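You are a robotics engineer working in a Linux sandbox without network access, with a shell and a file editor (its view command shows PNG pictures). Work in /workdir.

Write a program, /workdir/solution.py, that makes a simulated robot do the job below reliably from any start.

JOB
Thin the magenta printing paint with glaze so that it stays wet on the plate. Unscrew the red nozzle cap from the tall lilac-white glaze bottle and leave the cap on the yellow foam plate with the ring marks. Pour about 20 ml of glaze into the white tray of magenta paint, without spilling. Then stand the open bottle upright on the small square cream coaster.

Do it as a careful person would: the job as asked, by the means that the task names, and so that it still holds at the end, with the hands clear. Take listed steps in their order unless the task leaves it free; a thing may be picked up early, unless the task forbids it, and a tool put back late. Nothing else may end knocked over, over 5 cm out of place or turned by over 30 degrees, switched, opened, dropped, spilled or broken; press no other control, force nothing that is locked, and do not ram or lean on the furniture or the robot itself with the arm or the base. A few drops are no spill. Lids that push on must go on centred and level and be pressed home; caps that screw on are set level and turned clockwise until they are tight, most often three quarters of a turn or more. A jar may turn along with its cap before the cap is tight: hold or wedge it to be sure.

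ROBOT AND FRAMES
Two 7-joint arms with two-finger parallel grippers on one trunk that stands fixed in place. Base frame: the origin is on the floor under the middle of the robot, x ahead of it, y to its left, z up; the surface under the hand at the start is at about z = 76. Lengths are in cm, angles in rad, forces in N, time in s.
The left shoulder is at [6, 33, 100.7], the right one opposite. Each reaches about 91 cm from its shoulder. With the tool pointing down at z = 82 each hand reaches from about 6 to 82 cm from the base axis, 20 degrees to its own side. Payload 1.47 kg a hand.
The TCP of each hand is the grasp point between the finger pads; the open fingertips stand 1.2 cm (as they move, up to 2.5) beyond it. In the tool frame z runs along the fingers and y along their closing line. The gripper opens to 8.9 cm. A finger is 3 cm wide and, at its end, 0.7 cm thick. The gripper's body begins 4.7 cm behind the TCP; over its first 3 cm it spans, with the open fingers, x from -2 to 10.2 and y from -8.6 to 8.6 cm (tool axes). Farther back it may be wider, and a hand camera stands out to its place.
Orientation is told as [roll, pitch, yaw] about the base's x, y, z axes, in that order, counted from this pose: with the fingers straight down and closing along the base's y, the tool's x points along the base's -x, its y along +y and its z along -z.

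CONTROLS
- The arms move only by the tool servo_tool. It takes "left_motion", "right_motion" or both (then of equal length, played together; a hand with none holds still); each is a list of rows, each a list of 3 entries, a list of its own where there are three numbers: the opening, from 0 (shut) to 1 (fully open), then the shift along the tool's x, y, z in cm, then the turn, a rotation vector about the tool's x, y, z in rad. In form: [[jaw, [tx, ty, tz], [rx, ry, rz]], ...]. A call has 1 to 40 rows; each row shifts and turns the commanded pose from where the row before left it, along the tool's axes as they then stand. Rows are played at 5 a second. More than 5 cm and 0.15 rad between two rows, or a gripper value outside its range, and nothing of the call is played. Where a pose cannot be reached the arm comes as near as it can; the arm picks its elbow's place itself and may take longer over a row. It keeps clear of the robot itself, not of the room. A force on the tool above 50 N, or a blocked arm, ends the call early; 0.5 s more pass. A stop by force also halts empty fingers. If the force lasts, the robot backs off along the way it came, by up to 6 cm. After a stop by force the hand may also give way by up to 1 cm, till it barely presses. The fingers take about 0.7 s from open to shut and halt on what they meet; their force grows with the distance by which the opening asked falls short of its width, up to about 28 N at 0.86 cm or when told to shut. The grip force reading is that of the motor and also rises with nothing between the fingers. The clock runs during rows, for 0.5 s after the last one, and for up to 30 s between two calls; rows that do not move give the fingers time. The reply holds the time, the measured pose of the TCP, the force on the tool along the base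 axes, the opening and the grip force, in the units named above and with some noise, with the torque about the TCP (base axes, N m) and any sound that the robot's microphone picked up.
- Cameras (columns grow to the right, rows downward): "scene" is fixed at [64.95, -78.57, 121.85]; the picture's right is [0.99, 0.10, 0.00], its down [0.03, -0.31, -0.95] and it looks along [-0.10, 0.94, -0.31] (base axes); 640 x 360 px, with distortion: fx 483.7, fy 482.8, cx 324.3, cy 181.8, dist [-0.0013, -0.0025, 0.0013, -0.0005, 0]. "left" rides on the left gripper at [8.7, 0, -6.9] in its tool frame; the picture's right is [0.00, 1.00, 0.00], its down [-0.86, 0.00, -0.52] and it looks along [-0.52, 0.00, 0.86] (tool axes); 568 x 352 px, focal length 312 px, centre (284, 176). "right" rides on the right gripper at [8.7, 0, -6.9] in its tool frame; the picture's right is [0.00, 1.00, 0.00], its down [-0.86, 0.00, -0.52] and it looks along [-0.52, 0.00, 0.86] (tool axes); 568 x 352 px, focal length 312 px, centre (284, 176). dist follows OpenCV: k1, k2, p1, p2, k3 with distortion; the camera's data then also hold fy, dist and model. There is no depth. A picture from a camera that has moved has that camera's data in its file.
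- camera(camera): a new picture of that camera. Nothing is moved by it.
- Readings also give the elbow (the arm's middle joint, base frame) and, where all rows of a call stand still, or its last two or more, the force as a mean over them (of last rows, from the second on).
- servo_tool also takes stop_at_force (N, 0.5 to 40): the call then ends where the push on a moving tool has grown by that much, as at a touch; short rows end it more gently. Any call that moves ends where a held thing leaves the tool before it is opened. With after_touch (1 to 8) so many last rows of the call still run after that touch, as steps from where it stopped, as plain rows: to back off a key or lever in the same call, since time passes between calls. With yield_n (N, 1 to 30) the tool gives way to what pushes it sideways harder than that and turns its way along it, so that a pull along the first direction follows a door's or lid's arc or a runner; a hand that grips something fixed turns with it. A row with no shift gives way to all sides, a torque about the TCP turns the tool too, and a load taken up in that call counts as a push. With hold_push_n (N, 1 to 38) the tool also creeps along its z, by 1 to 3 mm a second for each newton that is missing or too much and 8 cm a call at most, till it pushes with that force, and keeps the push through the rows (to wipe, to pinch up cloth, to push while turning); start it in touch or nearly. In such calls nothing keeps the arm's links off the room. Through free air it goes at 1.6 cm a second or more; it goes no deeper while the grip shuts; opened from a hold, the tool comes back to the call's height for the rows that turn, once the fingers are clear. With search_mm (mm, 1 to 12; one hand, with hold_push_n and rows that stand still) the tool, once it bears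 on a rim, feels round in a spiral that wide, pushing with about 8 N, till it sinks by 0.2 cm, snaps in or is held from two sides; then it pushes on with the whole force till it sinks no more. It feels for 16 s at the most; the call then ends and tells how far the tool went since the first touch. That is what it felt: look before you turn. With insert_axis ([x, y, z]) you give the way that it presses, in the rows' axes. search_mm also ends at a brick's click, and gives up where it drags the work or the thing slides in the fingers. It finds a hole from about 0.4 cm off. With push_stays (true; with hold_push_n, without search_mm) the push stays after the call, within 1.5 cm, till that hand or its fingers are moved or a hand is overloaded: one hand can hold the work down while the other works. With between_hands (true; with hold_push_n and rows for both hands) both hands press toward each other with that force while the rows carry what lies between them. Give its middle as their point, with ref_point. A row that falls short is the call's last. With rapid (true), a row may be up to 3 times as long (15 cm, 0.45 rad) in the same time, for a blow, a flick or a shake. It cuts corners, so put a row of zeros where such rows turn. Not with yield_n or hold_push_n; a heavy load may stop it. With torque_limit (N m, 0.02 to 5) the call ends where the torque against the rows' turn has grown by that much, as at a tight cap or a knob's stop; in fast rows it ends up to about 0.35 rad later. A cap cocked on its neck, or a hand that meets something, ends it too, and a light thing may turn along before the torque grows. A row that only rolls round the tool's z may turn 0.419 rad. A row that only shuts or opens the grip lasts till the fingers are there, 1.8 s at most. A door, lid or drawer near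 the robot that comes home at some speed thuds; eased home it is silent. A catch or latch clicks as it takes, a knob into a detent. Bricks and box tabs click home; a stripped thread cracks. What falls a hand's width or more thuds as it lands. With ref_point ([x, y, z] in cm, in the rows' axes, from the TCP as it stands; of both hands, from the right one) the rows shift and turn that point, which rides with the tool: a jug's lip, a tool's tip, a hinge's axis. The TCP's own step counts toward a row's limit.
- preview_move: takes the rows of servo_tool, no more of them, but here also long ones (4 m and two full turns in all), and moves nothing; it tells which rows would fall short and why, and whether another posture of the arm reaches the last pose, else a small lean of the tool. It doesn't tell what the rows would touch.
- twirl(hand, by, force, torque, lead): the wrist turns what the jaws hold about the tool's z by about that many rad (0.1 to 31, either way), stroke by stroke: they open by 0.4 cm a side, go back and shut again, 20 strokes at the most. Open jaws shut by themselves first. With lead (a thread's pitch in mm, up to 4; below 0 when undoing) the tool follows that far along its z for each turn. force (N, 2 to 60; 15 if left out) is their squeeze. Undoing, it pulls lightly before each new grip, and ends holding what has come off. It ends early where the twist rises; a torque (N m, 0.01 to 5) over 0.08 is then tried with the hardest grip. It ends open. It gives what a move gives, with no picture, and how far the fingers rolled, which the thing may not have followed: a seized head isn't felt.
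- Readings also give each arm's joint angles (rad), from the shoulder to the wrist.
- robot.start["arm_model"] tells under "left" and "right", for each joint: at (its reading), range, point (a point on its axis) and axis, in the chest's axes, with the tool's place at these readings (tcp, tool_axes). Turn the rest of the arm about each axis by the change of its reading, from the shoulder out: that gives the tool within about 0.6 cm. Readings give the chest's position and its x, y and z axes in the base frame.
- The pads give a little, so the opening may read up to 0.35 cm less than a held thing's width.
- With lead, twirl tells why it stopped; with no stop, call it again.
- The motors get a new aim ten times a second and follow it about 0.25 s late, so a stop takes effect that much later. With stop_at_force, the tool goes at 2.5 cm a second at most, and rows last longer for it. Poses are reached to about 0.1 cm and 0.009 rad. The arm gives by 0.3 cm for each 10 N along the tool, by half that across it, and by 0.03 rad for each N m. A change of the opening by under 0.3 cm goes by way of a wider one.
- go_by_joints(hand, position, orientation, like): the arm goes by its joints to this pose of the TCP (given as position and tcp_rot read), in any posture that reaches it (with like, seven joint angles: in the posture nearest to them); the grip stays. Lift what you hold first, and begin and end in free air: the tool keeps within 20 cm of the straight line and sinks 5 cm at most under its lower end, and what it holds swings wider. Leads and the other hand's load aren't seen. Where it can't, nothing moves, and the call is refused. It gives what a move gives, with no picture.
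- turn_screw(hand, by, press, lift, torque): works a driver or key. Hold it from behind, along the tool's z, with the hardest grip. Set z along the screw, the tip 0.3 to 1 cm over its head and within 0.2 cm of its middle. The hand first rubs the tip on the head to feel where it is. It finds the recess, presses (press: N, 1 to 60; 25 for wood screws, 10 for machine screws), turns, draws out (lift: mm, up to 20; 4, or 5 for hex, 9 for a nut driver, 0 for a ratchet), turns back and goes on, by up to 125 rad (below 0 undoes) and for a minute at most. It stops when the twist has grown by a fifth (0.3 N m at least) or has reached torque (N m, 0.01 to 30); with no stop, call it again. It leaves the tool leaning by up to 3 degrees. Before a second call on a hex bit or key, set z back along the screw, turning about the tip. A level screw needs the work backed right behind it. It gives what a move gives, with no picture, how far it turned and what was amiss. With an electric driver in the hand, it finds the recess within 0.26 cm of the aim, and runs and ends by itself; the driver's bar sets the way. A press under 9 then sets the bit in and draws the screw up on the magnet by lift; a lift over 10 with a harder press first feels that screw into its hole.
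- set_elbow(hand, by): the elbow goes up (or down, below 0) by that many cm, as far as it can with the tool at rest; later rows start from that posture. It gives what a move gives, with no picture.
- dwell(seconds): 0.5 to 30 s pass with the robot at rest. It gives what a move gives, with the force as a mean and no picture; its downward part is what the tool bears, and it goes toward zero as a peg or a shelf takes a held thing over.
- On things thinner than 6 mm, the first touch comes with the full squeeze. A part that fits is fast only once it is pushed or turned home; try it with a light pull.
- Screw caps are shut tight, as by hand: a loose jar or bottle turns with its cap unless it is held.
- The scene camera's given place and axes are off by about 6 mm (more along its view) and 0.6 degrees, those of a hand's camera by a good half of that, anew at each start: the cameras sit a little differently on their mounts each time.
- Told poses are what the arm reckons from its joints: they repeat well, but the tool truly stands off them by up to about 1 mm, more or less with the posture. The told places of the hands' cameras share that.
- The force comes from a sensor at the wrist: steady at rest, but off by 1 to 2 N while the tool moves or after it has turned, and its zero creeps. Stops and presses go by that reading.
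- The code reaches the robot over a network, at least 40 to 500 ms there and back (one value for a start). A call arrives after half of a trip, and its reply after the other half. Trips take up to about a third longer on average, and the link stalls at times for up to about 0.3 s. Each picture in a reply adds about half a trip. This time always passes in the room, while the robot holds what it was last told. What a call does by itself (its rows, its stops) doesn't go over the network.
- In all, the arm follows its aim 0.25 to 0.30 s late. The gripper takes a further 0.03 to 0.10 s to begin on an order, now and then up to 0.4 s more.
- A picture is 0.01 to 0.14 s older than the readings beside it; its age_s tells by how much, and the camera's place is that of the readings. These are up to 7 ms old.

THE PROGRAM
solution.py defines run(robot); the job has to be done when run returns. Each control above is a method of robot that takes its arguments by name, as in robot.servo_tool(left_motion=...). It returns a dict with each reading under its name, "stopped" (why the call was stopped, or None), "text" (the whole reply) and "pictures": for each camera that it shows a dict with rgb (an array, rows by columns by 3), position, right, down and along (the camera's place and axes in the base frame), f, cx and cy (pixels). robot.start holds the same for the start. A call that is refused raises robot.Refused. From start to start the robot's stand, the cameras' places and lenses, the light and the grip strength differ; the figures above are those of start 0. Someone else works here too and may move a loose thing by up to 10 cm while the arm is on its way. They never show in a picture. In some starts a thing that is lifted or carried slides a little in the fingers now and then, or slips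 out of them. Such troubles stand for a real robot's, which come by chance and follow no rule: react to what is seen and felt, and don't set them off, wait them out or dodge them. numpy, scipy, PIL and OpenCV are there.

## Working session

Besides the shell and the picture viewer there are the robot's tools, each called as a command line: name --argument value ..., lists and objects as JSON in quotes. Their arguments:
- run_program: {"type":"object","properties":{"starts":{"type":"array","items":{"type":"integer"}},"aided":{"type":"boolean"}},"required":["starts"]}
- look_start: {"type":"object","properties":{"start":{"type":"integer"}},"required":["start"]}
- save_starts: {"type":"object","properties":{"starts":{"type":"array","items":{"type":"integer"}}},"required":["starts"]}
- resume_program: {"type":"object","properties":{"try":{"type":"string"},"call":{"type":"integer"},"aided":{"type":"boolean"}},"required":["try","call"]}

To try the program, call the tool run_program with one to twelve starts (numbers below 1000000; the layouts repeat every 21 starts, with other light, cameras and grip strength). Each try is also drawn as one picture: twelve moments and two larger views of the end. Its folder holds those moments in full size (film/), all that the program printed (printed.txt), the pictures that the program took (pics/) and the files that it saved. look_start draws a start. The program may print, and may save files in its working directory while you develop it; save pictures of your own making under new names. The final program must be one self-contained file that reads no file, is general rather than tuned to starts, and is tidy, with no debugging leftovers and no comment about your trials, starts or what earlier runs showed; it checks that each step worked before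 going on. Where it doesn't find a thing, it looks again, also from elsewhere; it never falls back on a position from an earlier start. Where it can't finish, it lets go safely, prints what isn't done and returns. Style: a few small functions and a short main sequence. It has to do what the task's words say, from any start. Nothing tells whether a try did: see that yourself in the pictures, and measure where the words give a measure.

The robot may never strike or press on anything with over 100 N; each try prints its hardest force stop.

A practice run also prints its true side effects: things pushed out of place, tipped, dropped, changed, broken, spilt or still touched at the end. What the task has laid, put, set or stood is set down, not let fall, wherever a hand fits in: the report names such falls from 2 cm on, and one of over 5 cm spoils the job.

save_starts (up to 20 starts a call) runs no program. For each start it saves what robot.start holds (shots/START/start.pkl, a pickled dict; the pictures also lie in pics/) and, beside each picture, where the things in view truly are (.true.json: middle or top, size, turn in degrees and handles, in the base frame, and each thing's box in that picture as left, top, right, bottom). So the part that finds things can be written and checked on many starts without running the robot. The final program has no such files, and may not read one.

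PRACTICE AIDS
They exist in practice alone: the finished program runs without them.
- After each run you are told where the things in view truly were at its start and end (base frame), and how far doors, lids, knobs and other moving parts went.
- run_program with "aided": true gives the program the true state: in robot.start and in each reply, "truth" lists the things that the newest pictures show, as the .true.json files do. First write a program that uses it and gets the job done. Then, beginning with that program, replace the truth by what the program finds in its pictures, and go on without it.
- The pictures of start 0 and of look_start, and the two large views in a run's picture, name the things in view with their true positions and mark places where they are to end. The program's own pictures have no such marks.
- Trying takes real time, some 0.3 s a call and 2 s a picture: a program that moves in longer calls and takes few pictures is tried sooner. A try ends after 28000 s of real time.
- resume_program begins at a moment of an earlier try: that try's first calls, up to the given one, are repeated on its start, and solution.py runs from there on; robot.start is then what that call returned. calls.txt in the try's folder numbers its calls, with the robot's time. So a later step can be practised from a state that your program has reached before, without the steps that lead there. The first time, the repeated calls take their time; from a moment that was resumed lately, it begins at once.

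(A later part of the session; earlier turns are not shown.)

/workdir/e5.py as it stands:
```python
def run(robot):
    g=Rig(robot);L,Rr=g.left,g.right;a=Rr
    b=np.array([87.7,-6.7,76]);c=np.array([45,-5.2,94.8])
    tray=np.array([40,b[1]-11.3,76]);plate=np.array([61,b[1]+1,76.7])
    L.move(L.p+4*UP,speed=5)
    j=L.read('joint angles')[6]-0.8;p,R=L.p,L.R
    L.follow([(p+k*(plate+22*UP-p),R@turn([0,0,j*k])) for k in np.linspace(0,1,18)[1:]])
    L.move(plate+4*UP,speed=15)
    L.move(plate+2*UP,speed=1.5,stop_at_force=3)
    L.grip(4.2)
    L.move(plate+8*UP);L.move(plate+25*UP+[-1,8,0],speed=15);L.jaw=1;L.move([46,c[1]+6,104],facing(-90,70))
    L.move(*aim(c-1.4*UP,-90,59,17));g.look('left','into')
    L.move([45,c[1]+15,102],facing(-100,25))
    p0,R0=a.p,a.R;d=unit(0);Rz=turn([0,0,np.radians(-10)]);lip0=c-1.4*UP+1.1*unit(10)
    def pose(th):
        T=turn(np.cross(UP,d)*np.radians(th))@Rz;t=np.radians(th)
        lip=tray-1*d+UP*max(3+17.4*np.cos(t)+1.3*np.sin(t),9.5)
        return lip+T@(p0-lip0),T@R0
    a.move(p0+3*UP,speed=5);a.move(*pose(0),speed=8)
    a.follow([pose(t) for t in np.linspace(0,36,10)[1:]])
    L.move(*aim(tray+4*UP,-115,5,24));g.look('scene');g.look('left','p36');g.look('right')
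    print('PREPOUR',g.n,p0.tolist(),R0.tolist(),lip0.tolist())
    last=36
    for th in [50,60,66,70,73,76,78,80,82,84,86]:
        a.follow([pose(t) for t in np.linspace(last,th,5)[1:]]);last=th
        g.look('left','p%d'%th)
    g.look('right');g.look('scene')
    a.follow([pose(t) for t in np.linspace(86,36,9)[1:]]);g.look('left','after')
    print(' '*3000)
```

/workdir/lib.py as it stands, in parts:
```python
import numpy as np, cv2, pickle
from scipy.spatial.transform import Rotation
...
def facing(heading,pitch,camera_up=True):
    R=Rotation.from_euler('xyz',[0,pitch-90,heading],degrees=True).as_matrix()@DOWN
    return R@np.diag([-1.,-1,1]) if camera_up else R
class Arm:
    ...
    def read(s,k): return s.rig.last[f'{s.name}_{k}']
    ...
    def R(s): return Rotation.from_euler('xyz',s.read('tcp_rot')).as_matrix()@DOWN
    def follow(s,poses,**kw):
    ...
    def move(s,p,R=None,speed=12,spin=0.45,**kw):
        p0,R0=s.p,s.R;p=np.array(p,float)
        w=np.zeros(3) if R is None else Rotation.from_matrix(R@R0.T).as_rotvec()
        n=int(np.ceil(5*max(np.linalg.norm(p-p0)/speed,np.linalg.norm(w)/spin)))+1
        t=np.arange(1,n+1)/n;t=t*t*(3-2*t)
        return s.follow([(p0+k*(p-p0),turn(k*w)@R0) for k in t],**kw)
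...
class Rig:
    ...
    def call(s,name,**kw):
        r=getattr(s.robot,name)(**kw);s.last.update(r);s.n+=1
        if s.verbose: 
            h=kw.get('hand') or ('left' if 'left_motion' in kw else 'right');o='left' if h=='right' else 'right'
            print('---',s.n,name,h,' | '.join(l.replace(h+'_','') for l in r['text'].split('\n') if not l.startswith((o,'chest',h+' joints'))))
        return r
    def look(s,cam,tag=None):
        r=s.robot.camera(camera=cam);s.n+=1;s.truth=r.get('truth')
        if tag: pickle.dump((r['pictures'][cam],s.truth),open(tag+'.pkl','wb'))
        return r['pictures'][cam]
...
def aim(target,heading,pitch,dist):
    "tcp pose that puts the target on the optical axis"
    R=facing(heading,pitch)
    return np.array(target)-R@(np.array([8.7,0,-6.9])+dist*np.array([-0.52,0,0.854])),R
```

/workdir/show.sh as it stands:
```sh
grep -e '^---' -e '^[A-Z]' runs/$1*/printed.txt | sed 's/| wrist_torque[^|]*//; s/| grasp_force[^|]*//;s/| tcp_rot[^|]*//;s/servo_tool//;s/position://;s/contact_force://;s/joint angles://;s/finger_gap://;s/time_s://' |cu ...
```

View /workdir/pics/m.png

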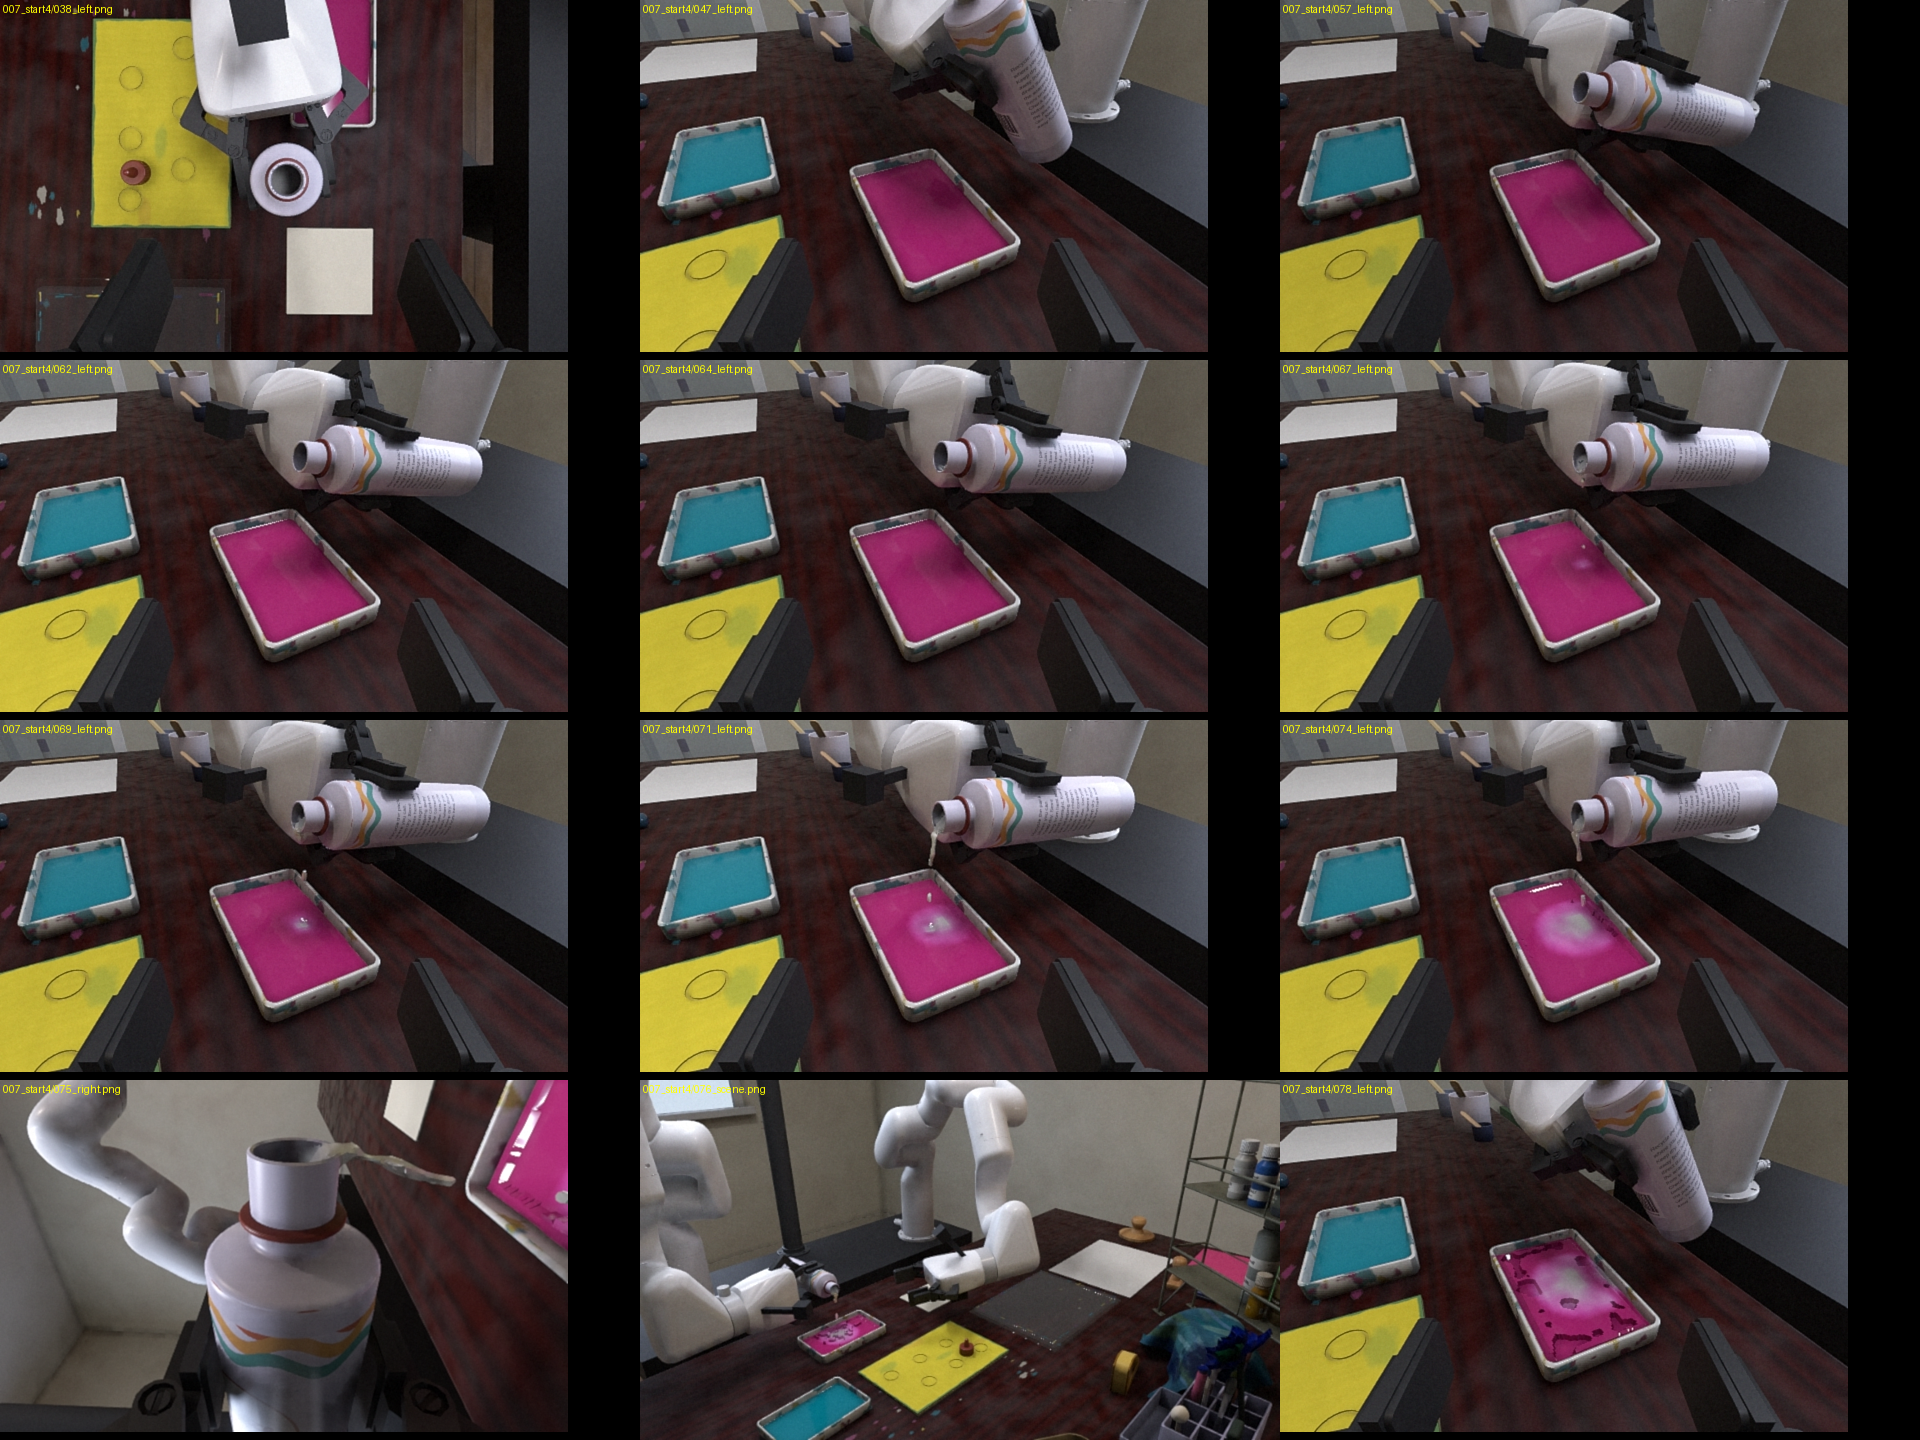

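```bash
cd /workdir; ls -l --time-style=full-iso runs/007_start4/pics/*.png | awk '{print $7,$9}' | tail -20; tail -28 runs/007_start4/calls.txt | tr '\n' ';'; cat > z.py <<'E'
import pickle,numpy as np
from PIL import Image
W=Image.new('RGB',(2000,1700))
for i,t in enumerate(['p36','p84','p86','after']):
    p=pickle.load(open(f'runs/007_start4/{t}.pkl','rb'))[0]
    W.paste(Image.fromarray(p['rgb']).crop((195,138,395,308)).resize((1000,850),Image.BICUBIC),(i%2*1000,i//2*850))
W.save('pics/z.png')
E
python3 z.py
```

```text
00:00:00.000000000 runs/007_start4/pics/038_left.png
00:00:00.000000000 runs/007_start4/pics/046_scene.png
00:00:00.000000000 runs/007_start4/pics/047_left.png
00:00:00.000000000 runs/007_start4/pics/048_right.png
00:00:00.000000000 runs/007_start4/pics/050_left.png
00:00:00.000000000 runs/007_start4/pics/053_left.png
00:00:00.000000000 runs/007_start4/pics/055_left.png
00:00:00.000000000 runs/007_start4/pics/057_left.png
00:00:00.000000000 runs/007_start4/pics/060_left.png
00:00:00.000000000 runs/007_start4/pics/062_left.png
00:00:00.000000000 runs/007_start4/pics/064_left.png
00:00:00.000000000 runs/007_start4/pics/067_left.png
00:00:00.000000000 runs/007_start4/pics/069_left.png
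00:00:00.000000000 runs/007_start4/pics/071_left.png
00:00:00.000000000 runs/007_start4/pics/074_left.png
00:00:00.000000000 runs/007_start4/pics/075_right.png
00:00:00.000000000 runs/007_start4/pics/076_scene.png
00:00:00.000000000 runs/007_start4/pics/078_left.png
34 95.8 s camera;35 96.3 s camera;36 98.2 s servo_tool;37 98.5 s camera;38 100.4 s servo_tool;39 100.8 s camera;40 102.7 s servo_tool;41 103.0 s camera;42 104.9 s servo_tool;43 105.2 s camera;44 107.1 s servo_tool;45 107.5 s camera;46 109.4 s servo_tool;47 109.8 s camera;48 111.6 s servo_tool;49 112.0 s camera;50 113.8 s servo_tool;51 114.2 s camera;52 116.1 s servo_tool;53 116.5 s camera;54 118.3 s servo_tool;55 118.7 s camera;56 120.6 s servo_tool;57 120.9 s camera;58 121.5 s camera;59 122.0 s camera;60 124.7 s servo_tool;61 125.0 s camera;
```

View /workdir/pics/z.png

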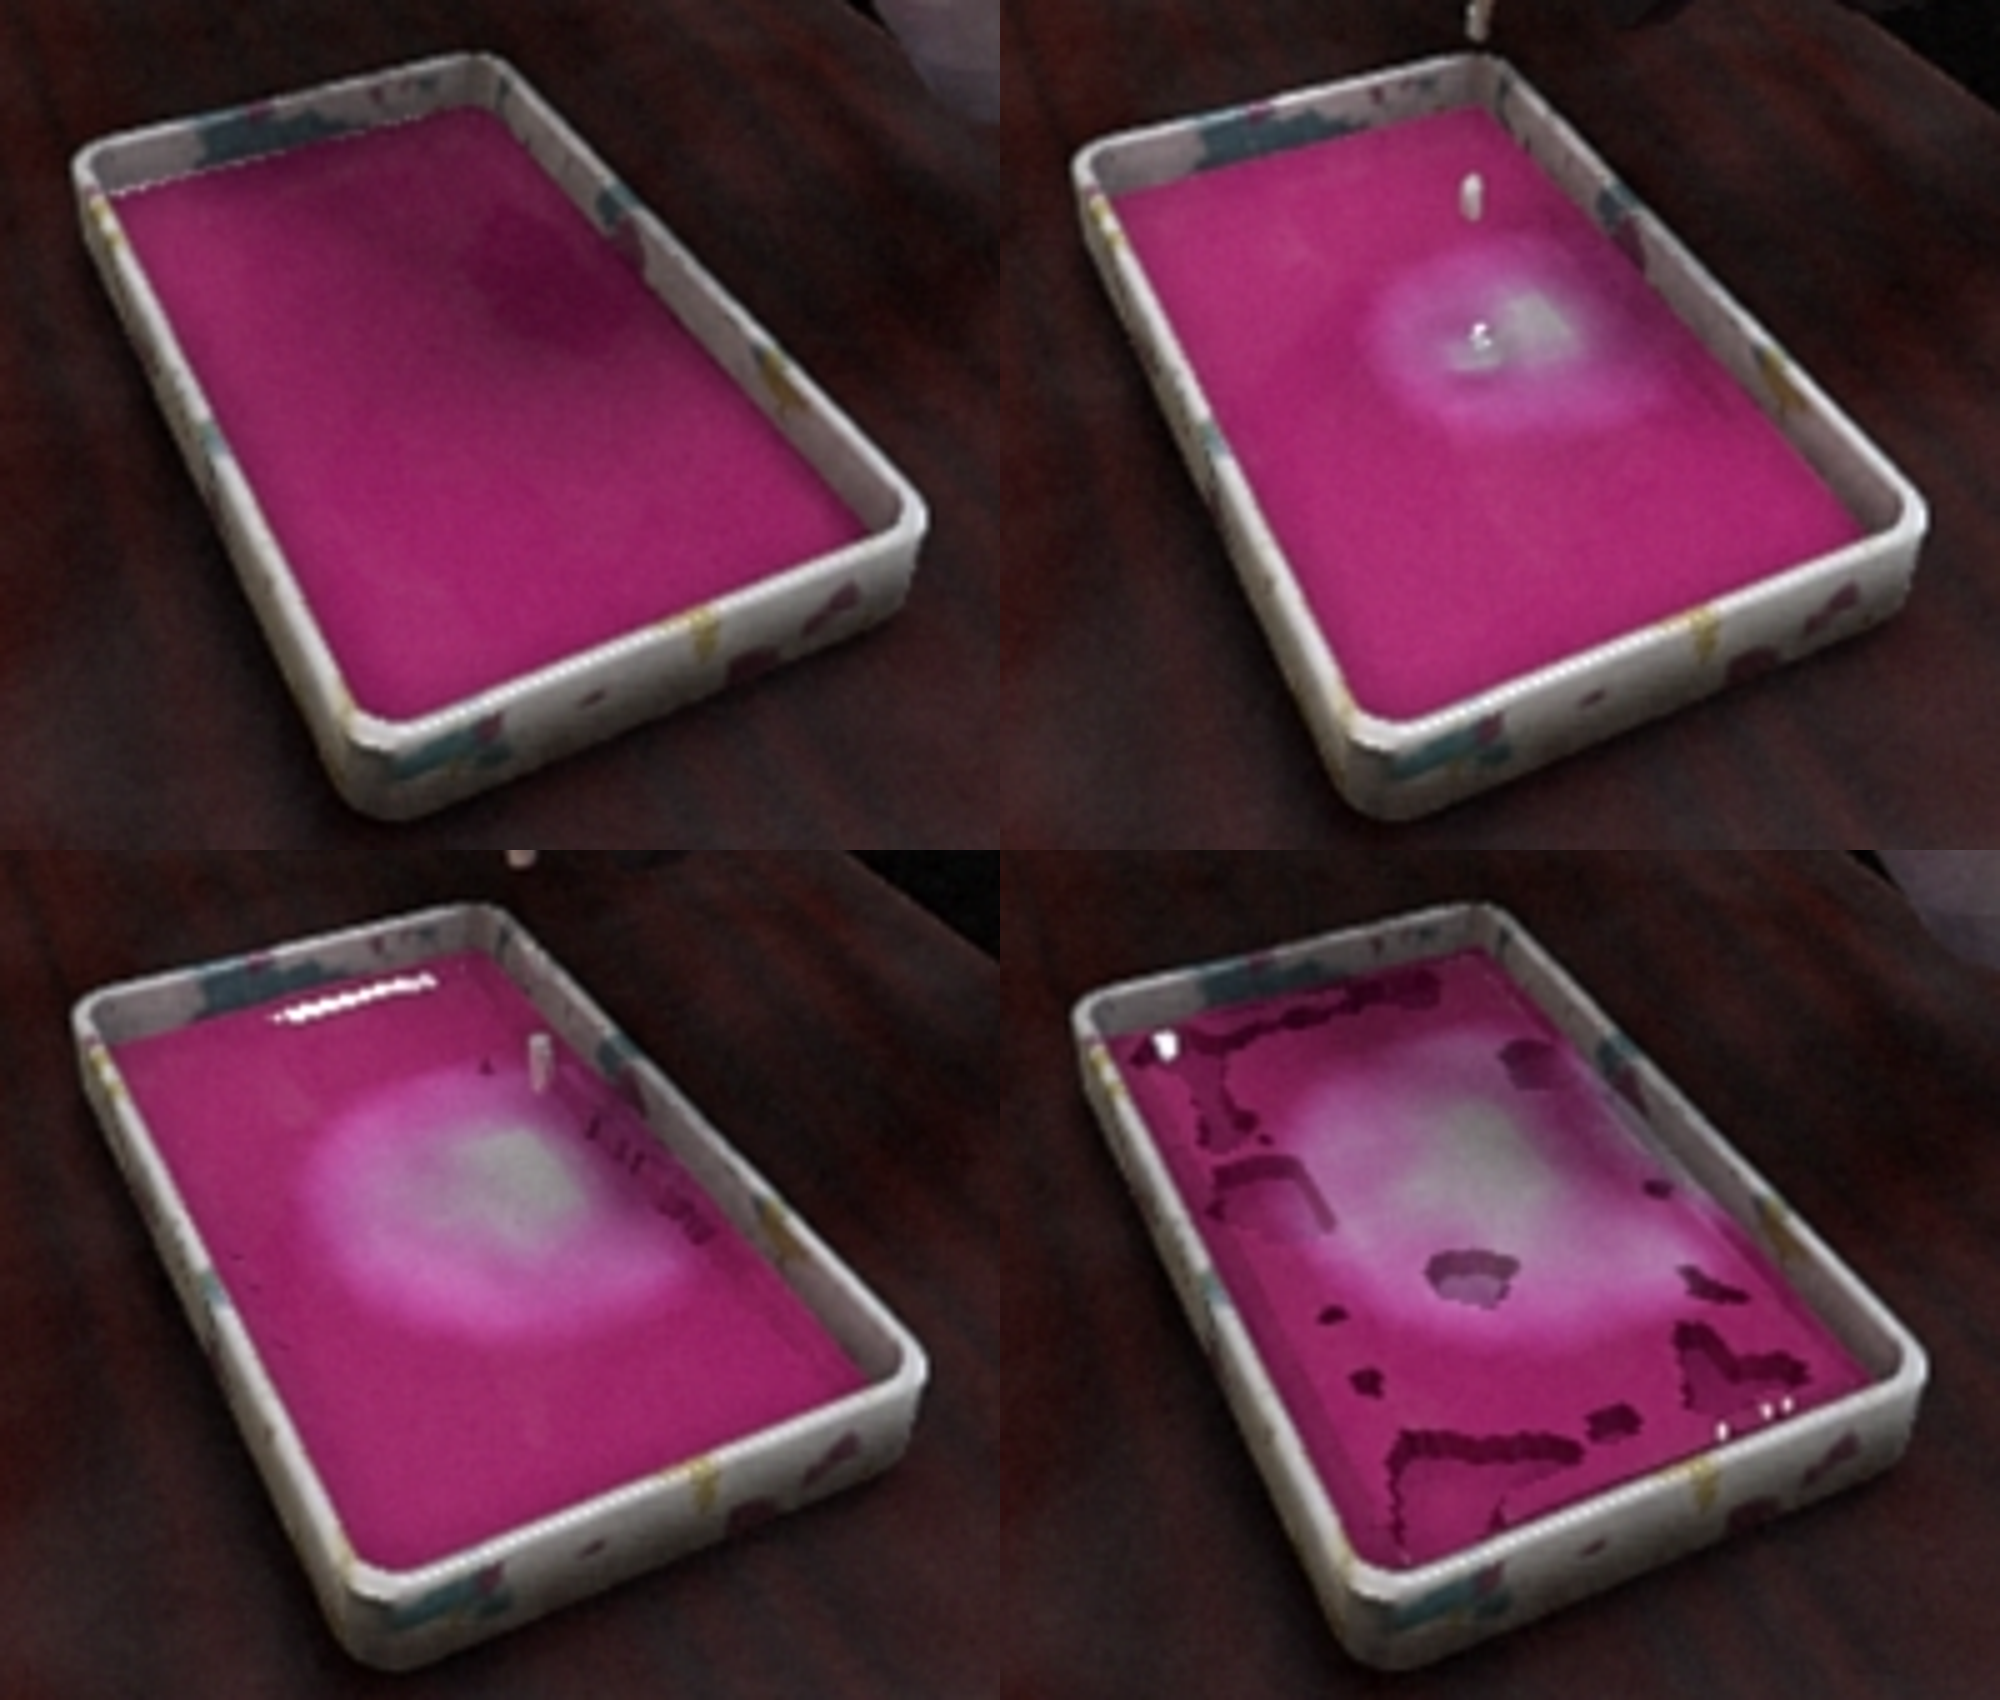

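```bash
cd /workdir; cat > lv.py <<'E'
import pickle,numpy as np,cv2,sys
from scipy.ndimage import map_coordinates
np.set_printoptions(precision=3,suppress=True,linewidth=170)
def proj(p,X):
    d=X-p['position'];z=d@p['along'];return p['cx']+p['f']*(d@p['right'])/z,p['cy']+p['f']*(d@p['down'])/z
def wall(p,a,b,zs):
    s=np.linspace(0,1,120);X=np.array(a)+s[None,:,None]*(np.array(b)-a)+zs[:,None,None]*np.array([0,0,1.])
    u,v=proj(p,X);return np.stack([map_coordinates(p['rgb'][...,c].astype(float),[v,u],order=1) for c in range(3)],-1)
def lev(w,zs):
    m=(w[...,0]-w[...,1]);lo=np.median(m[(zs>0.1)&(zs<0.4)],0);k=np.argmax((m<0.55*lo)&(zs[:,None]>0.4),0);return zs[k]
if __name__=='__main__':
  zs=np.arange(-0.2,2.4,0.005);ty=float(sys.argv[2]);rows=[]
  for t in sys.argv[3:]:
    p=pickle.load(open(f'{sys.argv[1]}/{t}.pkl','rb'))[0]
    A=wall(p,[43.3,ty-7,76],[36.7,ty-7,76],zs);B=wall(p,[35.75,ty-6,76],[35.75,ty+5,76],zs)
    print(t.ljust(7),np.median(lev(A,zs).reshape(6,-1),1),np.median(lev(B,zs).reshape(8,-1),1))
    rows.append(np.hstack([cv2.resize(A[::-1],(400,100)),cv2.resize(B[::-1],(660,100))]))
  cv2.imwrite('pics/z.png',np.vstack(rows)[...,::-1]*1.4)
E
python3 lv.py runs/007_start4 -18 p36 p60 p70 p76 p78 p80 p82 p84 p86 after
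```

```text
p36     [0.428 0.4   0.405 0.415 0.43  0.44 ] [0.425 0.425 0.4   0.83  0.445 0.425 0.42  0.425]
p60     [0.41  0.4   0.4   0.4   0.403 0.45 ] [0.455 0.5   0.405 0.975 0.47  0.43  0.43  0.425]
p70     [0.41 0.4  0.4  0.4  0.4  0.42] [0.435 0.45  0.405 0.995 0.465 0.425 0.43  0.415]
p76     [0.41  0.4   0.4   0.4   0.4   0.413] [0.455 0.46  0.4   0.95  0.445 0.42  0.415 0.425]
p78     [0.413 0.4   0.4   0.4   0.4   0.415] [0.45  0.47  0.415 0.94  0.475 0.43  0.42  0.42 ]
p80     [0.4 0.4 0.4 0.4 0.4 0.4] [1.485 1.35  0.425 1.04  0.55  0.405 1.315 1.43 ]
p82     [0.4 0.4 0.4 0.4 0.4 0.4] [1.49  0.515 0.4   1.07  0.515 0.41  0.435 1.39 ]
p84     [0.405 0.4   0.4   0.4   0.415 0.415] [0.445 0.48  0.41  0.705 0.43  0.415 0.4   0.4  ]
p86     [0.415 0.425 0.483 0.56  0.593 0.565] [0.435 0.455 0.41  0.65  0.46  0.44  0.4   0.405]
after   [0.628 0.595 0.555 0.518 0.61  0.568] [0.45  0.465 0.44  1.235 1.35  0.44  0.475 0.435][ WARN:0@0.522] global loadsave.cpp:1063 imwrite_ Unsupported depth image for selected encoder is fallbacked to CV_8U.
```

View /workdir/pics/z.png

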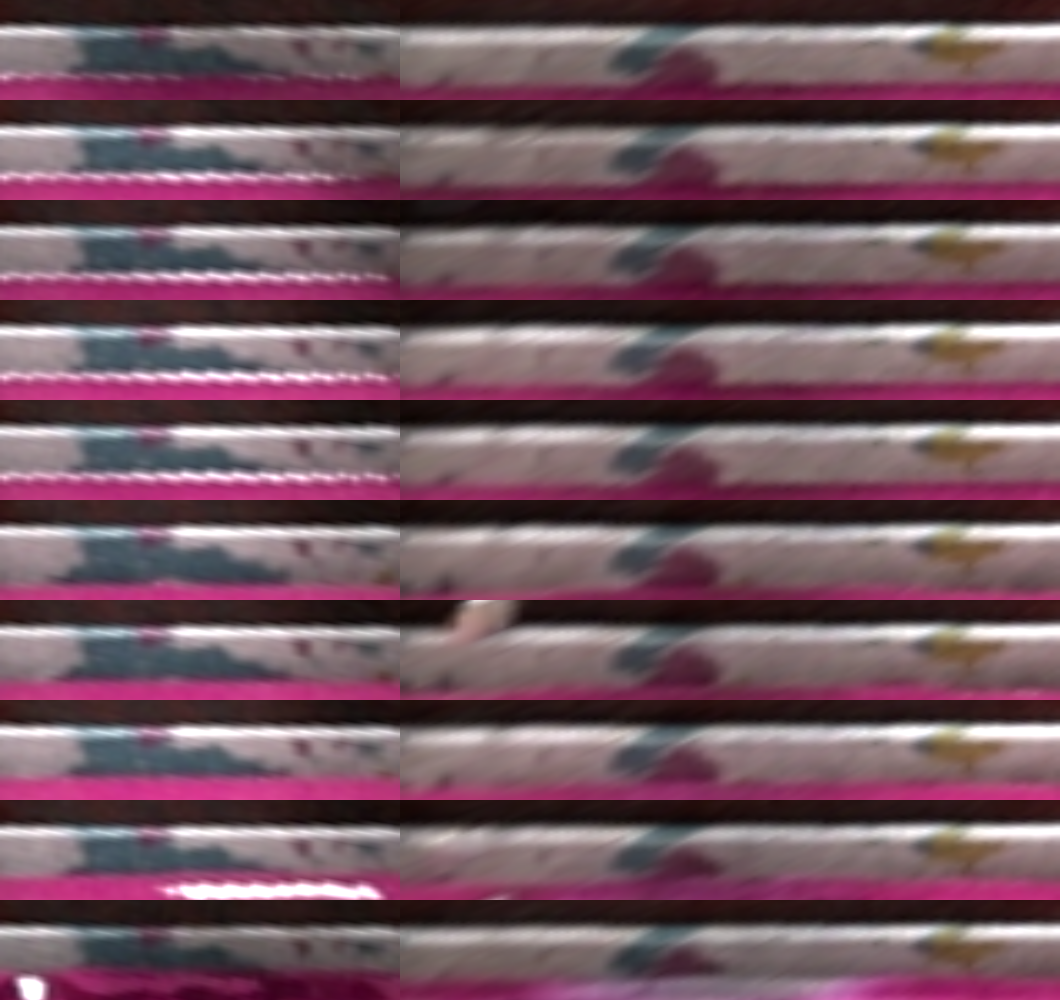

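```bash
cd /workdir; sed -i 's/(zs>0.1)&(zs<0.4)/(zs>-0.25)\&(zs<-0.05)/; s/zs\[:,None\]>0.4/zs[:,None]>-0.05/; s/arange(-0.2,2.4/arange(-0.4,2.4/' lv.py; python3 lv.py runs/007_start4 -18 p36 p60 p70 p76 p78 p80 p82 p84 p86 after 2>/dev/null; cat > z.py <<'E'
import pickle,numpy as np
from PIL import Image
W=Image.new('RGB',(1600,800))
for i,t in enumerate(['p70','p73','p76','p78','p80','p82','p84','p86']):
    p=pickle.load(open(f'runs/007_start4/{t}.pkl','rb'))[0]
    W.paste(Image.fromarray(p['rgb']).crop((280,72,330,122)).resize((400,400),Image.BICUBIC),(i%4*400,i//4*400))
W.save('pics/z.png')
E
python3 z.py
```

```text
p36     [0.373 0.33  0.34  0.373 0.348 0.37 ] [0.17  0.17  0.19  0.37  0.2   0.205 0.235 0.245]
p60     [0.335 0.328 0.295 0.298 0.28  0.35 ] [0.17  0.185 0.185 0.395 0.215 0.205 0.245 0.255]
p70     [0.335 0.325 0.29  0.285 0.29  0.3  ] [0.175 0.21  0.21  0.41  0.215 0.205 0.24  0.255]
p76     [0.335 0.32  0.293 0.285 0.278 0.315] [0.185 0.21  0.21  0.455 0.205 0.205 0.245 0.255]
p78     [0.343 0.325 0.295 0.285 0.288 0.315] [0.19  0.215 0.195 0.415 0.205 0.215 0.245 0.25 ]
p80     [0.14  0.145 0.15  0.145 0.14  0.13 ] [0.03  0.05  0.12  0.31  0.155 0.15  0.06  0.04 ]
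p82     [0.255 0.26  0.245 0.255 0.255 0.245] [0.045 0.085 0.165 0.35  0.16  0.155 0.135 0.05 ]
p84     [0.355 0.345 0.34  0.343 0.355 0.353] [0.135 0.165 0.25  0.4   0.265 0.265 0.225 0.195]
p86     [ 0.378  0.398  0.398 -0.05  -0.015  0.593] [0.245 0.265 0.3   0.47  0.37  0.375 0.295 0.295]
after   [0.588 0.63  0.578 0.52  0.595 0.56 ] [0.33  0.345 0.275 0.4   0.05  0.265 0.39  0.315]
```

View /workdir/pics/z.png

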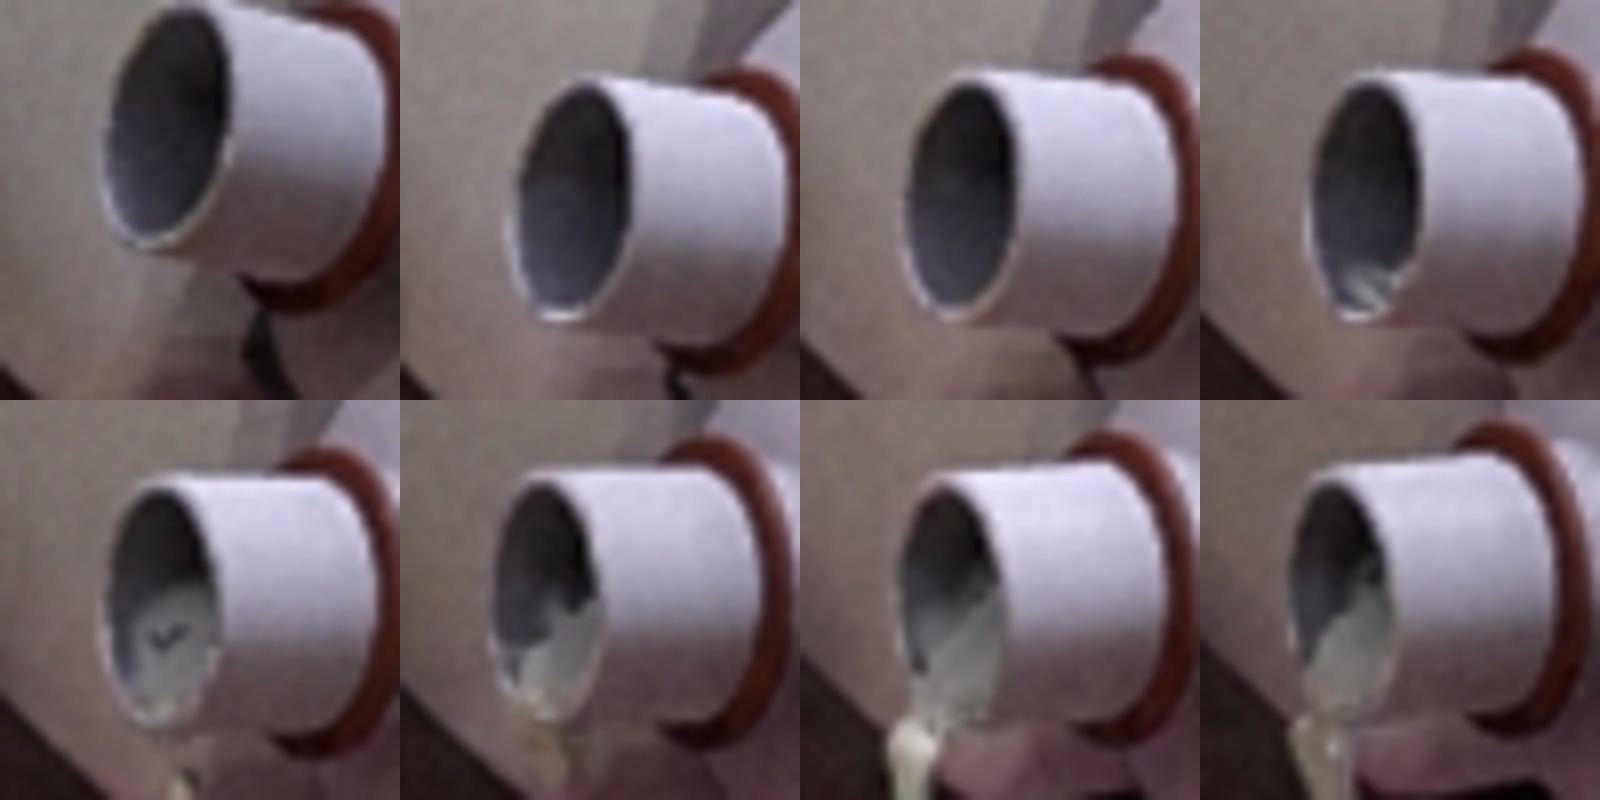

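```bash
cd /workdir; python3 - <<'E'
s=open('lib.py').read()
s=s.replace("import numpy as np, cv2, pickle","import numpy as np, cv2, pickle, time\nT0=time.time()")
s=s.replace("print('---',s.n,name,h,","print('---',s.n,'[%d]'%(time.time()-T0),name,h,")
s=s.replace("        if tag: pickle","        print('LOOK',s.n,'[%d]'%(time.time()-T0),tag,r.get('time_s'))\n        if tag: pickle")
open('lib.py','w').write(s)
s=open('e5.py').read()
s=s[:s.index("    last=36")]
s=s.replace("L.move([46,c[1]+6,104],facing(-90,70))\n    L.move(*aim(c-1.4*UP,-90,59,17));g.look('left','into')","pass").replace("g.look('scene');g.look('left','p36');g.look('right')","g.look('left','p36')").replace("tray-1*d","tray-0*d")
s+='''    ax=R0.T@UP
    def tilt(t0,t1,n):
        a.follow([pose(t) for t in np.linspace(t0,t1,n+1)[1:]]);print('TILT',t1,np.degrees(np.arccos((a.R@ax)[2])))
    tilt(36,72,14);g.look('left','a0')
    for k,th in zip('bcd',(81,83,85)):
        tilt(72,th,8)
        for i in range(3):
            g.look('left',k+str(i));g.call('dwell',seconds=1)
        tilt(th,72,3);g.look('left',k+'3')
        for i,w in ((4,2),(5,5)):
            g.call('dwell',seconds=w);g.look('left',k+str(i))
        if k=='c':
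            g.call('dwell',seconds=10);g.look('left',k+'6')
        if time.time()-T0>1500: break
    tilt(72,20,12);g.call('dwell',seconds=5);g.look('left','e')
    print(' '*3000)
'''
open('e6.py','w').write(s)
E
cat lib.py e6.py > solution.py
```

```text
(no output)
```

resume_program --try "005_start4" --call 17

```text
start 4: the program ran to its end; ended at 181 s after 59 calls; force stops 0; side effects: glaze bottle is still touched; picture: runs/008_start4/film.png
truly, at the start (base frame, cm): glaze bottle middle [87.7, -6.7, 84.7], turned -86.0 degrees; paint tray middle [40.0, -18.0, 77.0], turned -90.0 degrees; blank pulpboard coaster middle [40.0, 5.0, 76.1], turned -90.0 degrees; gel printing plate middle [61.7, 19.5, 76.6], turned -90.0 degrees; paint tray middle [55.5, -33.5, 77.0], turned -88.0 degrees; craft foam plate middle [58.6, -11.2, 76.3], turned -90.0 degrees
truly, at the end (base frame, cm): glaze bottle middle [36.0, -18.0, 88.0], turned -38.0 degrees; paint tray middle [40.3, -17.9, 77.0], turned -89.0 degrees; blank pulpboard coaster middle [40.0, 5.0, 76.1], turned -90.0 degrees; craft foam plate middle [58.6, -11.2, 76.3], turned -90.0 degrees; nozzle cap middle [61.0, -5.8, 78.2], turned -113.0 degrees; paint tray middle [55.5, -33.5, 77.0], turned -88.0 degrees; gel printing plate middle [61.7, 19.5, 76.6], turned -90.0 degrees; tape dispenser middle [85.3, 7.8, 79.1], turned -78.0 degrees
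```

```bash
cd /workdir; sh show.sh 008 120 | sed 's/|  4.67.*//' ; python3 lv.py runs/008_start4 -18 p36 a0 b0 b1 b2 b3 b4 b5 c0 c1 c2 c3 c4 c5 c6 d0 d1 d2 d3 d4 d5 e 2>/dev/null; cat > z.py <<'E'
import pickle,numpy as np,sys
from PIL import Image,ImageDraw
T=sys.argv[2:];W=Image.new('RGB',(1800,360*((len(T)+5)//6)))
for i,t in enumerate(T):
    p=pickle.load(open(f'{sys.argv[1]}/{t}.pkl','rb'))[0]
    im=Image.fromarray(p['rgb']).crop((195,70,395,310)).resize((300,360),Image.BICUBIC);ImageDraw.Draw(im).text((3,3),t,fill=(255,255,0))
    W.paste(im,(i%6*300,i//6*360))
W.save('pics/m.png')
E
python3 z.py runs/008_start4 p36 a0 b0 b1 b2 b3 b4 b5 c0 c1 c2 c3 c4 c5 c6 d0 d1 d2 d3 d4 d5 e
```

```text
--- 1 [74]  left  59.7 |  [45.01, -5.19, 99.65] |  [-0.2, -0.5, -0.1] |  2.64 |  [0.935, 0.243, -0.183, 1.658, 0.045, 1.
--- 2 [87]  left  64.0 |  [60.93, -5.72, 98.68] |  [-0.5, -0.9, 0.1] |  2.64 |  [0.581, 0.819, 0.073, 0.792, -0.052, 1.5
--- 3 [95]  left  66.3 |  [60.99, -5.67, 80.65] |  [-0.5, -0.4, 0.0] |  2.64 |  [0.571, 0.878, 0.066, 1.208, -0.059, 1.0
--- 4 [99]  left  68.7 |  [61.02, -5.72, 79.23] |  [0.2, 0.1, 0.3] |  2.64 |  [0.572, 0.901, 0.065, 1.21, -0.059, 1.03, 
--- 5 [103]  left  70.4 |  [61.02, -5.72, 79.23] |  [0.3, 0.2, -0.1] | mean force: [0.22, 0.12, -0.04] |  4.15 |  [0.572
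--- 6 [107]  left  72.1 |  [60.98, -5.69, 84.74] |  [-0.1, 0.0, 0.0] |  4.15 |  [0.571, 0.829, 0.068, 1.173, -0.056, 1.1
--- 7 [112]  left  74.6 |  [60.03, 2.26, 101.66] |  [0.4, -0.1, 0.2] |  4.15 |  [0.476, 0.536, 0.061, 1.171, -0.031, 1.4
--- 8 [122]  left  80.3 |  [45.03, 9.81, 102.0] |  [0.6, 0.2, 0.4] |  8.87 |  [0.175, -0.035, -0.12, 2.232, 1.143, 1.408
--- 9 [126]  right  82.0 |  [45.08, -5.74, 89.51] |  [-0.4, 0.3, -3.1] 
--- 10 [131]  right  85.0 |  [38.85, -18.56, 89.61] |  [0.1, 0.3, -2.6] 
--- 11 [160]  right  87.7 |  [35.08, -18.48, 88.93] |  [-0.1, 0.2, -2.8] 
--- 12 [200]  left  90.8 |  [45.57, -5.96, 84.95] |  [0.1, 0.4, 0.8] |  8.87 |  [0.262, 0.752, 0.077, 1.831, 1.393, 1.51
LOOK 13 [203] p36 None
PREPOUR 13 [45.06, -5.72, 86.55] [[-0.006963971807741776, 0.985119482169067, -0.1717297555684833], [0.059353552428728584
--- 14 [242]  right  95.0 |  [33.13, -18.39, 84.8] |  [0.3, 2.4, 5.9] 
TILT 72 71.40568048361708
LOOK 15 [250] a0 None
--- 16 [291]  right  98.0 |  [32.98, -18.6, 85.33] |  [0.0, 0.4, -2.7] 
TILT 81 81.50923587332817
LOOK 17 [311] b0 None
--- 18 [411] dwell right  100.4 |  [32.99, -18.6, 85.33] |  [0.1, 0.7, -2.7] | mean force: [0.07, 0.49, -2.59] 
LOOK 19 [431] b1 None
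--- 20 [518] dwell right  102.8 |  [32.99, -18.61, 85.33] |  [0.0, 0.6, -2.2] | mean force: [-0.01, 0.52, -2.38] 
LOOK 21 [535] b2 None
--- 22 [632] dwell right  105.2 |  [32.99, -18.6, 85.33] |  [0.1, 0.6, -2.4] | mean force: [-0.05, 0.43, -2.31] 
--- 23 [697]  right  106.7 |  [33.03, -18.49, 84.7] |  [-2.4, 0.9, 3.9] 
TILT 72 72.6705488550887
LOOK 24 [707] b3 None
--- 25 [750] dwell right  110.0 |  [33.04, -18.5, 84.7] |  [-2.5, 0.5, 3.8] | mean force: [-2.69, 0.47, 3.79] 
LOOK 26 [757] b4 None
--- 27 [834] dwell right  116.4 |  [33.06, -18.51, 84.7] |  [-2.1, 0.6, 3.4] | mean force: [-2.27, 0.55, 3.57] 
LOOK 28 [842] b5 None
--- 29 [886]  right  119.5 |  [33.17, -18.55, 85.61] |  [0.1, 0.2, -2.9] 
TILT 83 82.53184751428576
LOOK 30 [900] c0 None
--- 31 [994] dwell right  121.8 |  [33.18, -18.56, 85.61] |  [-0.2, 0.2, -2.7] | mean force: [-0.06, 0.16, -2.75] |  4.6
LOOK 32 [1012] c1 None
--- 33 [1099] dwell right  124.2 |  [33.18, -18.56, 85.61] |  [-0.3, 0.6, -2.4] | mean force: [-0.08, 0.42, -2.55] |  4.
LOOK 34 [1118] c2 None
--- 35 [1208] dwell right  126.6 |  [33.18, -18.56, 85.61] |  [0.1, 0.7, -2.5] | mean force: [0.05, 0.53, -2.46] 
--- 36 [1267]  right  128.1 |  [33.01, -18.45, 84.67] |  [-2.9, 0.7, 3.6] 
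TILT 72 72.34111402599694
LOOK 37 [1279] c3 None
--- 38 [1337] dwell right  131.4 |  [33.03, -18.45, 84.66] |  [-2.3, 0.6, 3.0] | mean force: [-2.58, 0.6, 3.15] 
LOOK 39 [1344] c4 None
--- 40 [1358] dwell right  137.8 |  [33.05, -18.46, 84.66] |  [-2.1, 0.8, 3.0] | mean force: [-2.26, 0.64, 3.04] 
LOOK 41 [1361] c5 None
--- 42 [1386] dwell right  149.2 |  [33.09, -18.47, 84.68] |  [-1.7, 0.5, 2.6] | mean force: [-1.96, 0.66, 2.68] 
LOOK 43 [1391] c6 None
--- 44 [1452]  right  152.2 |  [33.1, -18.56, 85.91] |  [-0.1, 0.7, -2.7] 
TILT 85 85.00480240594278
LOOK 45 [1476] d0 None
--- 46 [1602] dwell right  154.6 |  [33.12, -18.57, 85.88] |  [0.3, 0.4, -2.7] | mean force: [0.05, 0.39, -2.53] 
LOOK 47 [1625] d1 None
--- 48 [1746] dwell right  157.0 |  [33.12, -18.57, 85.88] |  [0.0, 0.5, -2.3] | mean force: [0.14, 0.44, -2.35] 
LOOK 49 [1770] d2 None
--- 50 [1885] dwell right  159.4 |  [33.12, -18.57, 85.89] |  [0.3, 0.8, -2.2] | mean force: [0.17, 0.68, -2.32] 
--- 51 [1965]  right  161.0 |  [33.08, -18.5, 84.67] |  [-1.1, 0.3, -0.5] 
TILT 72 71.77269850283518
LOOK 52 [1980] d3 None
--- 53 [2057] dwell right  164.3 |  [33.08, -18.5, 84.67] |  [-0.5, 0.5, -0.5] | mean force: [-0.58, 0.76, -0.71] |  4.6
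LOOK 54 [2061] d4 None
--- 55 [2081] dwell right  170.7 |  [33.08, -18.5, 84.66] |  [-0.2, 0.6, -0.8] | mean force: [-0.46, 0.63, -0.76] |  4.6
LOOK 56 [2086] d5 None
--- 57 [2194]  right  174.5 |  [36.67, -18.55, 89.74] |  [-0.3, -0.1, -2.2] 
TILT 20 20.278857972620443
--- 58 [2260] dwell right  180.4 |  [36.68, -18.55, 89.67] |  [0.1, -0.1, -2.1] | mean force: [-0.01, -0.08, -2.17] |  4
LOOK 59 [2266] e None
p36     [0.365 0.365 0.36  0.36  0.373 0.36 ] [0.17  0.19  0.19  0.36  0.195 0.195 0.23  0.24 ]
a0      [0.335 0.305 0.285 0.275 0.285 0.378] [0.165 0.18  0.185 0.4   0.215 0.195 0.215 0.24 ]
b0      [0.135 0.145 0.185 0.215 0.155 0.14 ] [0.035 0.055 0.15  0.32  0.165 0.135 0.045 0.025]
b1      [0.27  0.265 0.255 0.27  0.275 0.265] [0.085 0.145 0.18  0.3   0.15  0.175 0.175 0.08 ]
b2      [0.365 0.365 0.36  0.355 0.273 0.323] [0.145 0.155 0.155 0.385 0.19  0.18  0.195 0.195]
b3      [0.4   0.393 0.395 0.4   0.395 0.398] [0.07  0.08  0.09  0.45  0.09  0.205 0.225 0.235]
b4      [0.385 0.38  0.39  0.4   0.385 0.385] [0.06  0.09  0.07  0.45  0.07  0.14  0.195 0.205]
b5      [0.385 0.383 0.398 0.405 0.39  0.395] [0.055 0.075 0.055 0.42  0.08  0.14  0.19  0.2  ]
c0      [0.385 0.38  0.39  0.393 0.385 0.383] [0.04  0.06  0.055 0.43  0.06  0.135 0.185 0.195]
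c1      [0.375 0.38  0.385 0.4   0.398 0.39 ] [0.075 0.095 0.09  0.28  0.09  0.085 0.06  0.065]
c2      [0.405 0.41  0.43  0.44  0.445 0.415] [0.08  0.095 0.08  0.325 0.085 0.09  0.06  0.05 ]
c3      [ 0.525  0.498 -0.05  -0.05   0.6    0.535] [0.06  0.06  0.03  0.26  0.06  0.075 0.1   0.115]
c4      [ 0.455  0.475  0.008 -0.01   0.59   0.423] [0.04  0.05  0.04  0.295 0.055 0.065 0.095 0.12 ]
c5      [0.435 0.478 0.595 0.598 0.59  0.433] [0.045 0.075 0.035 0.25  0.04  0.035 0.02  0.09 ]
c6      [ 0.428  0.47   0.275 -0.05   0.568  0.418] [ 0.045  0.07   0.01   0.255  0.025  0.015  0.015 -0.015]
d0      [0.455 0.5   0.493 0.64  0.643 0.488] [0.075 0.06  0.015 0.19  0.06  0.03  0.035 0.04 ]
d1      [0.468 0.6   0.545 0.55  0.53  0.515] [0.07  0.045 0.05  0.21  0.135 0.095 0.065 0.045]
d2      [0.538 0.548 0.515 0.565 0.543 0.478] [0.06  0.095 0.08  0.27  0.14  0.105 0.11  0.135]
d3      [0.51  0.515 0.563 0.58  0.585 0.528] [0.065 0.055 0.035 0.755 0.125 0.095 0.13  0.11 ]
d4      [0.48  0.495 0.563 0.57  0.59  0.53 ] [0.075 0.075 0.01  0.64  0.095 0.105 0.135 0.125]
d5      [0.48  0.495 0.553 0.563 0.593 0.53 ] [0.065 0.085 0.03  0.605 0.115 0.095 0.135 0.12 ]
e       [0.458 0.485 0.553 0.545 0.56  0.595] [0.045 0.065 0.005 0.575 0.105 0.105 0.14  0.125]
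```

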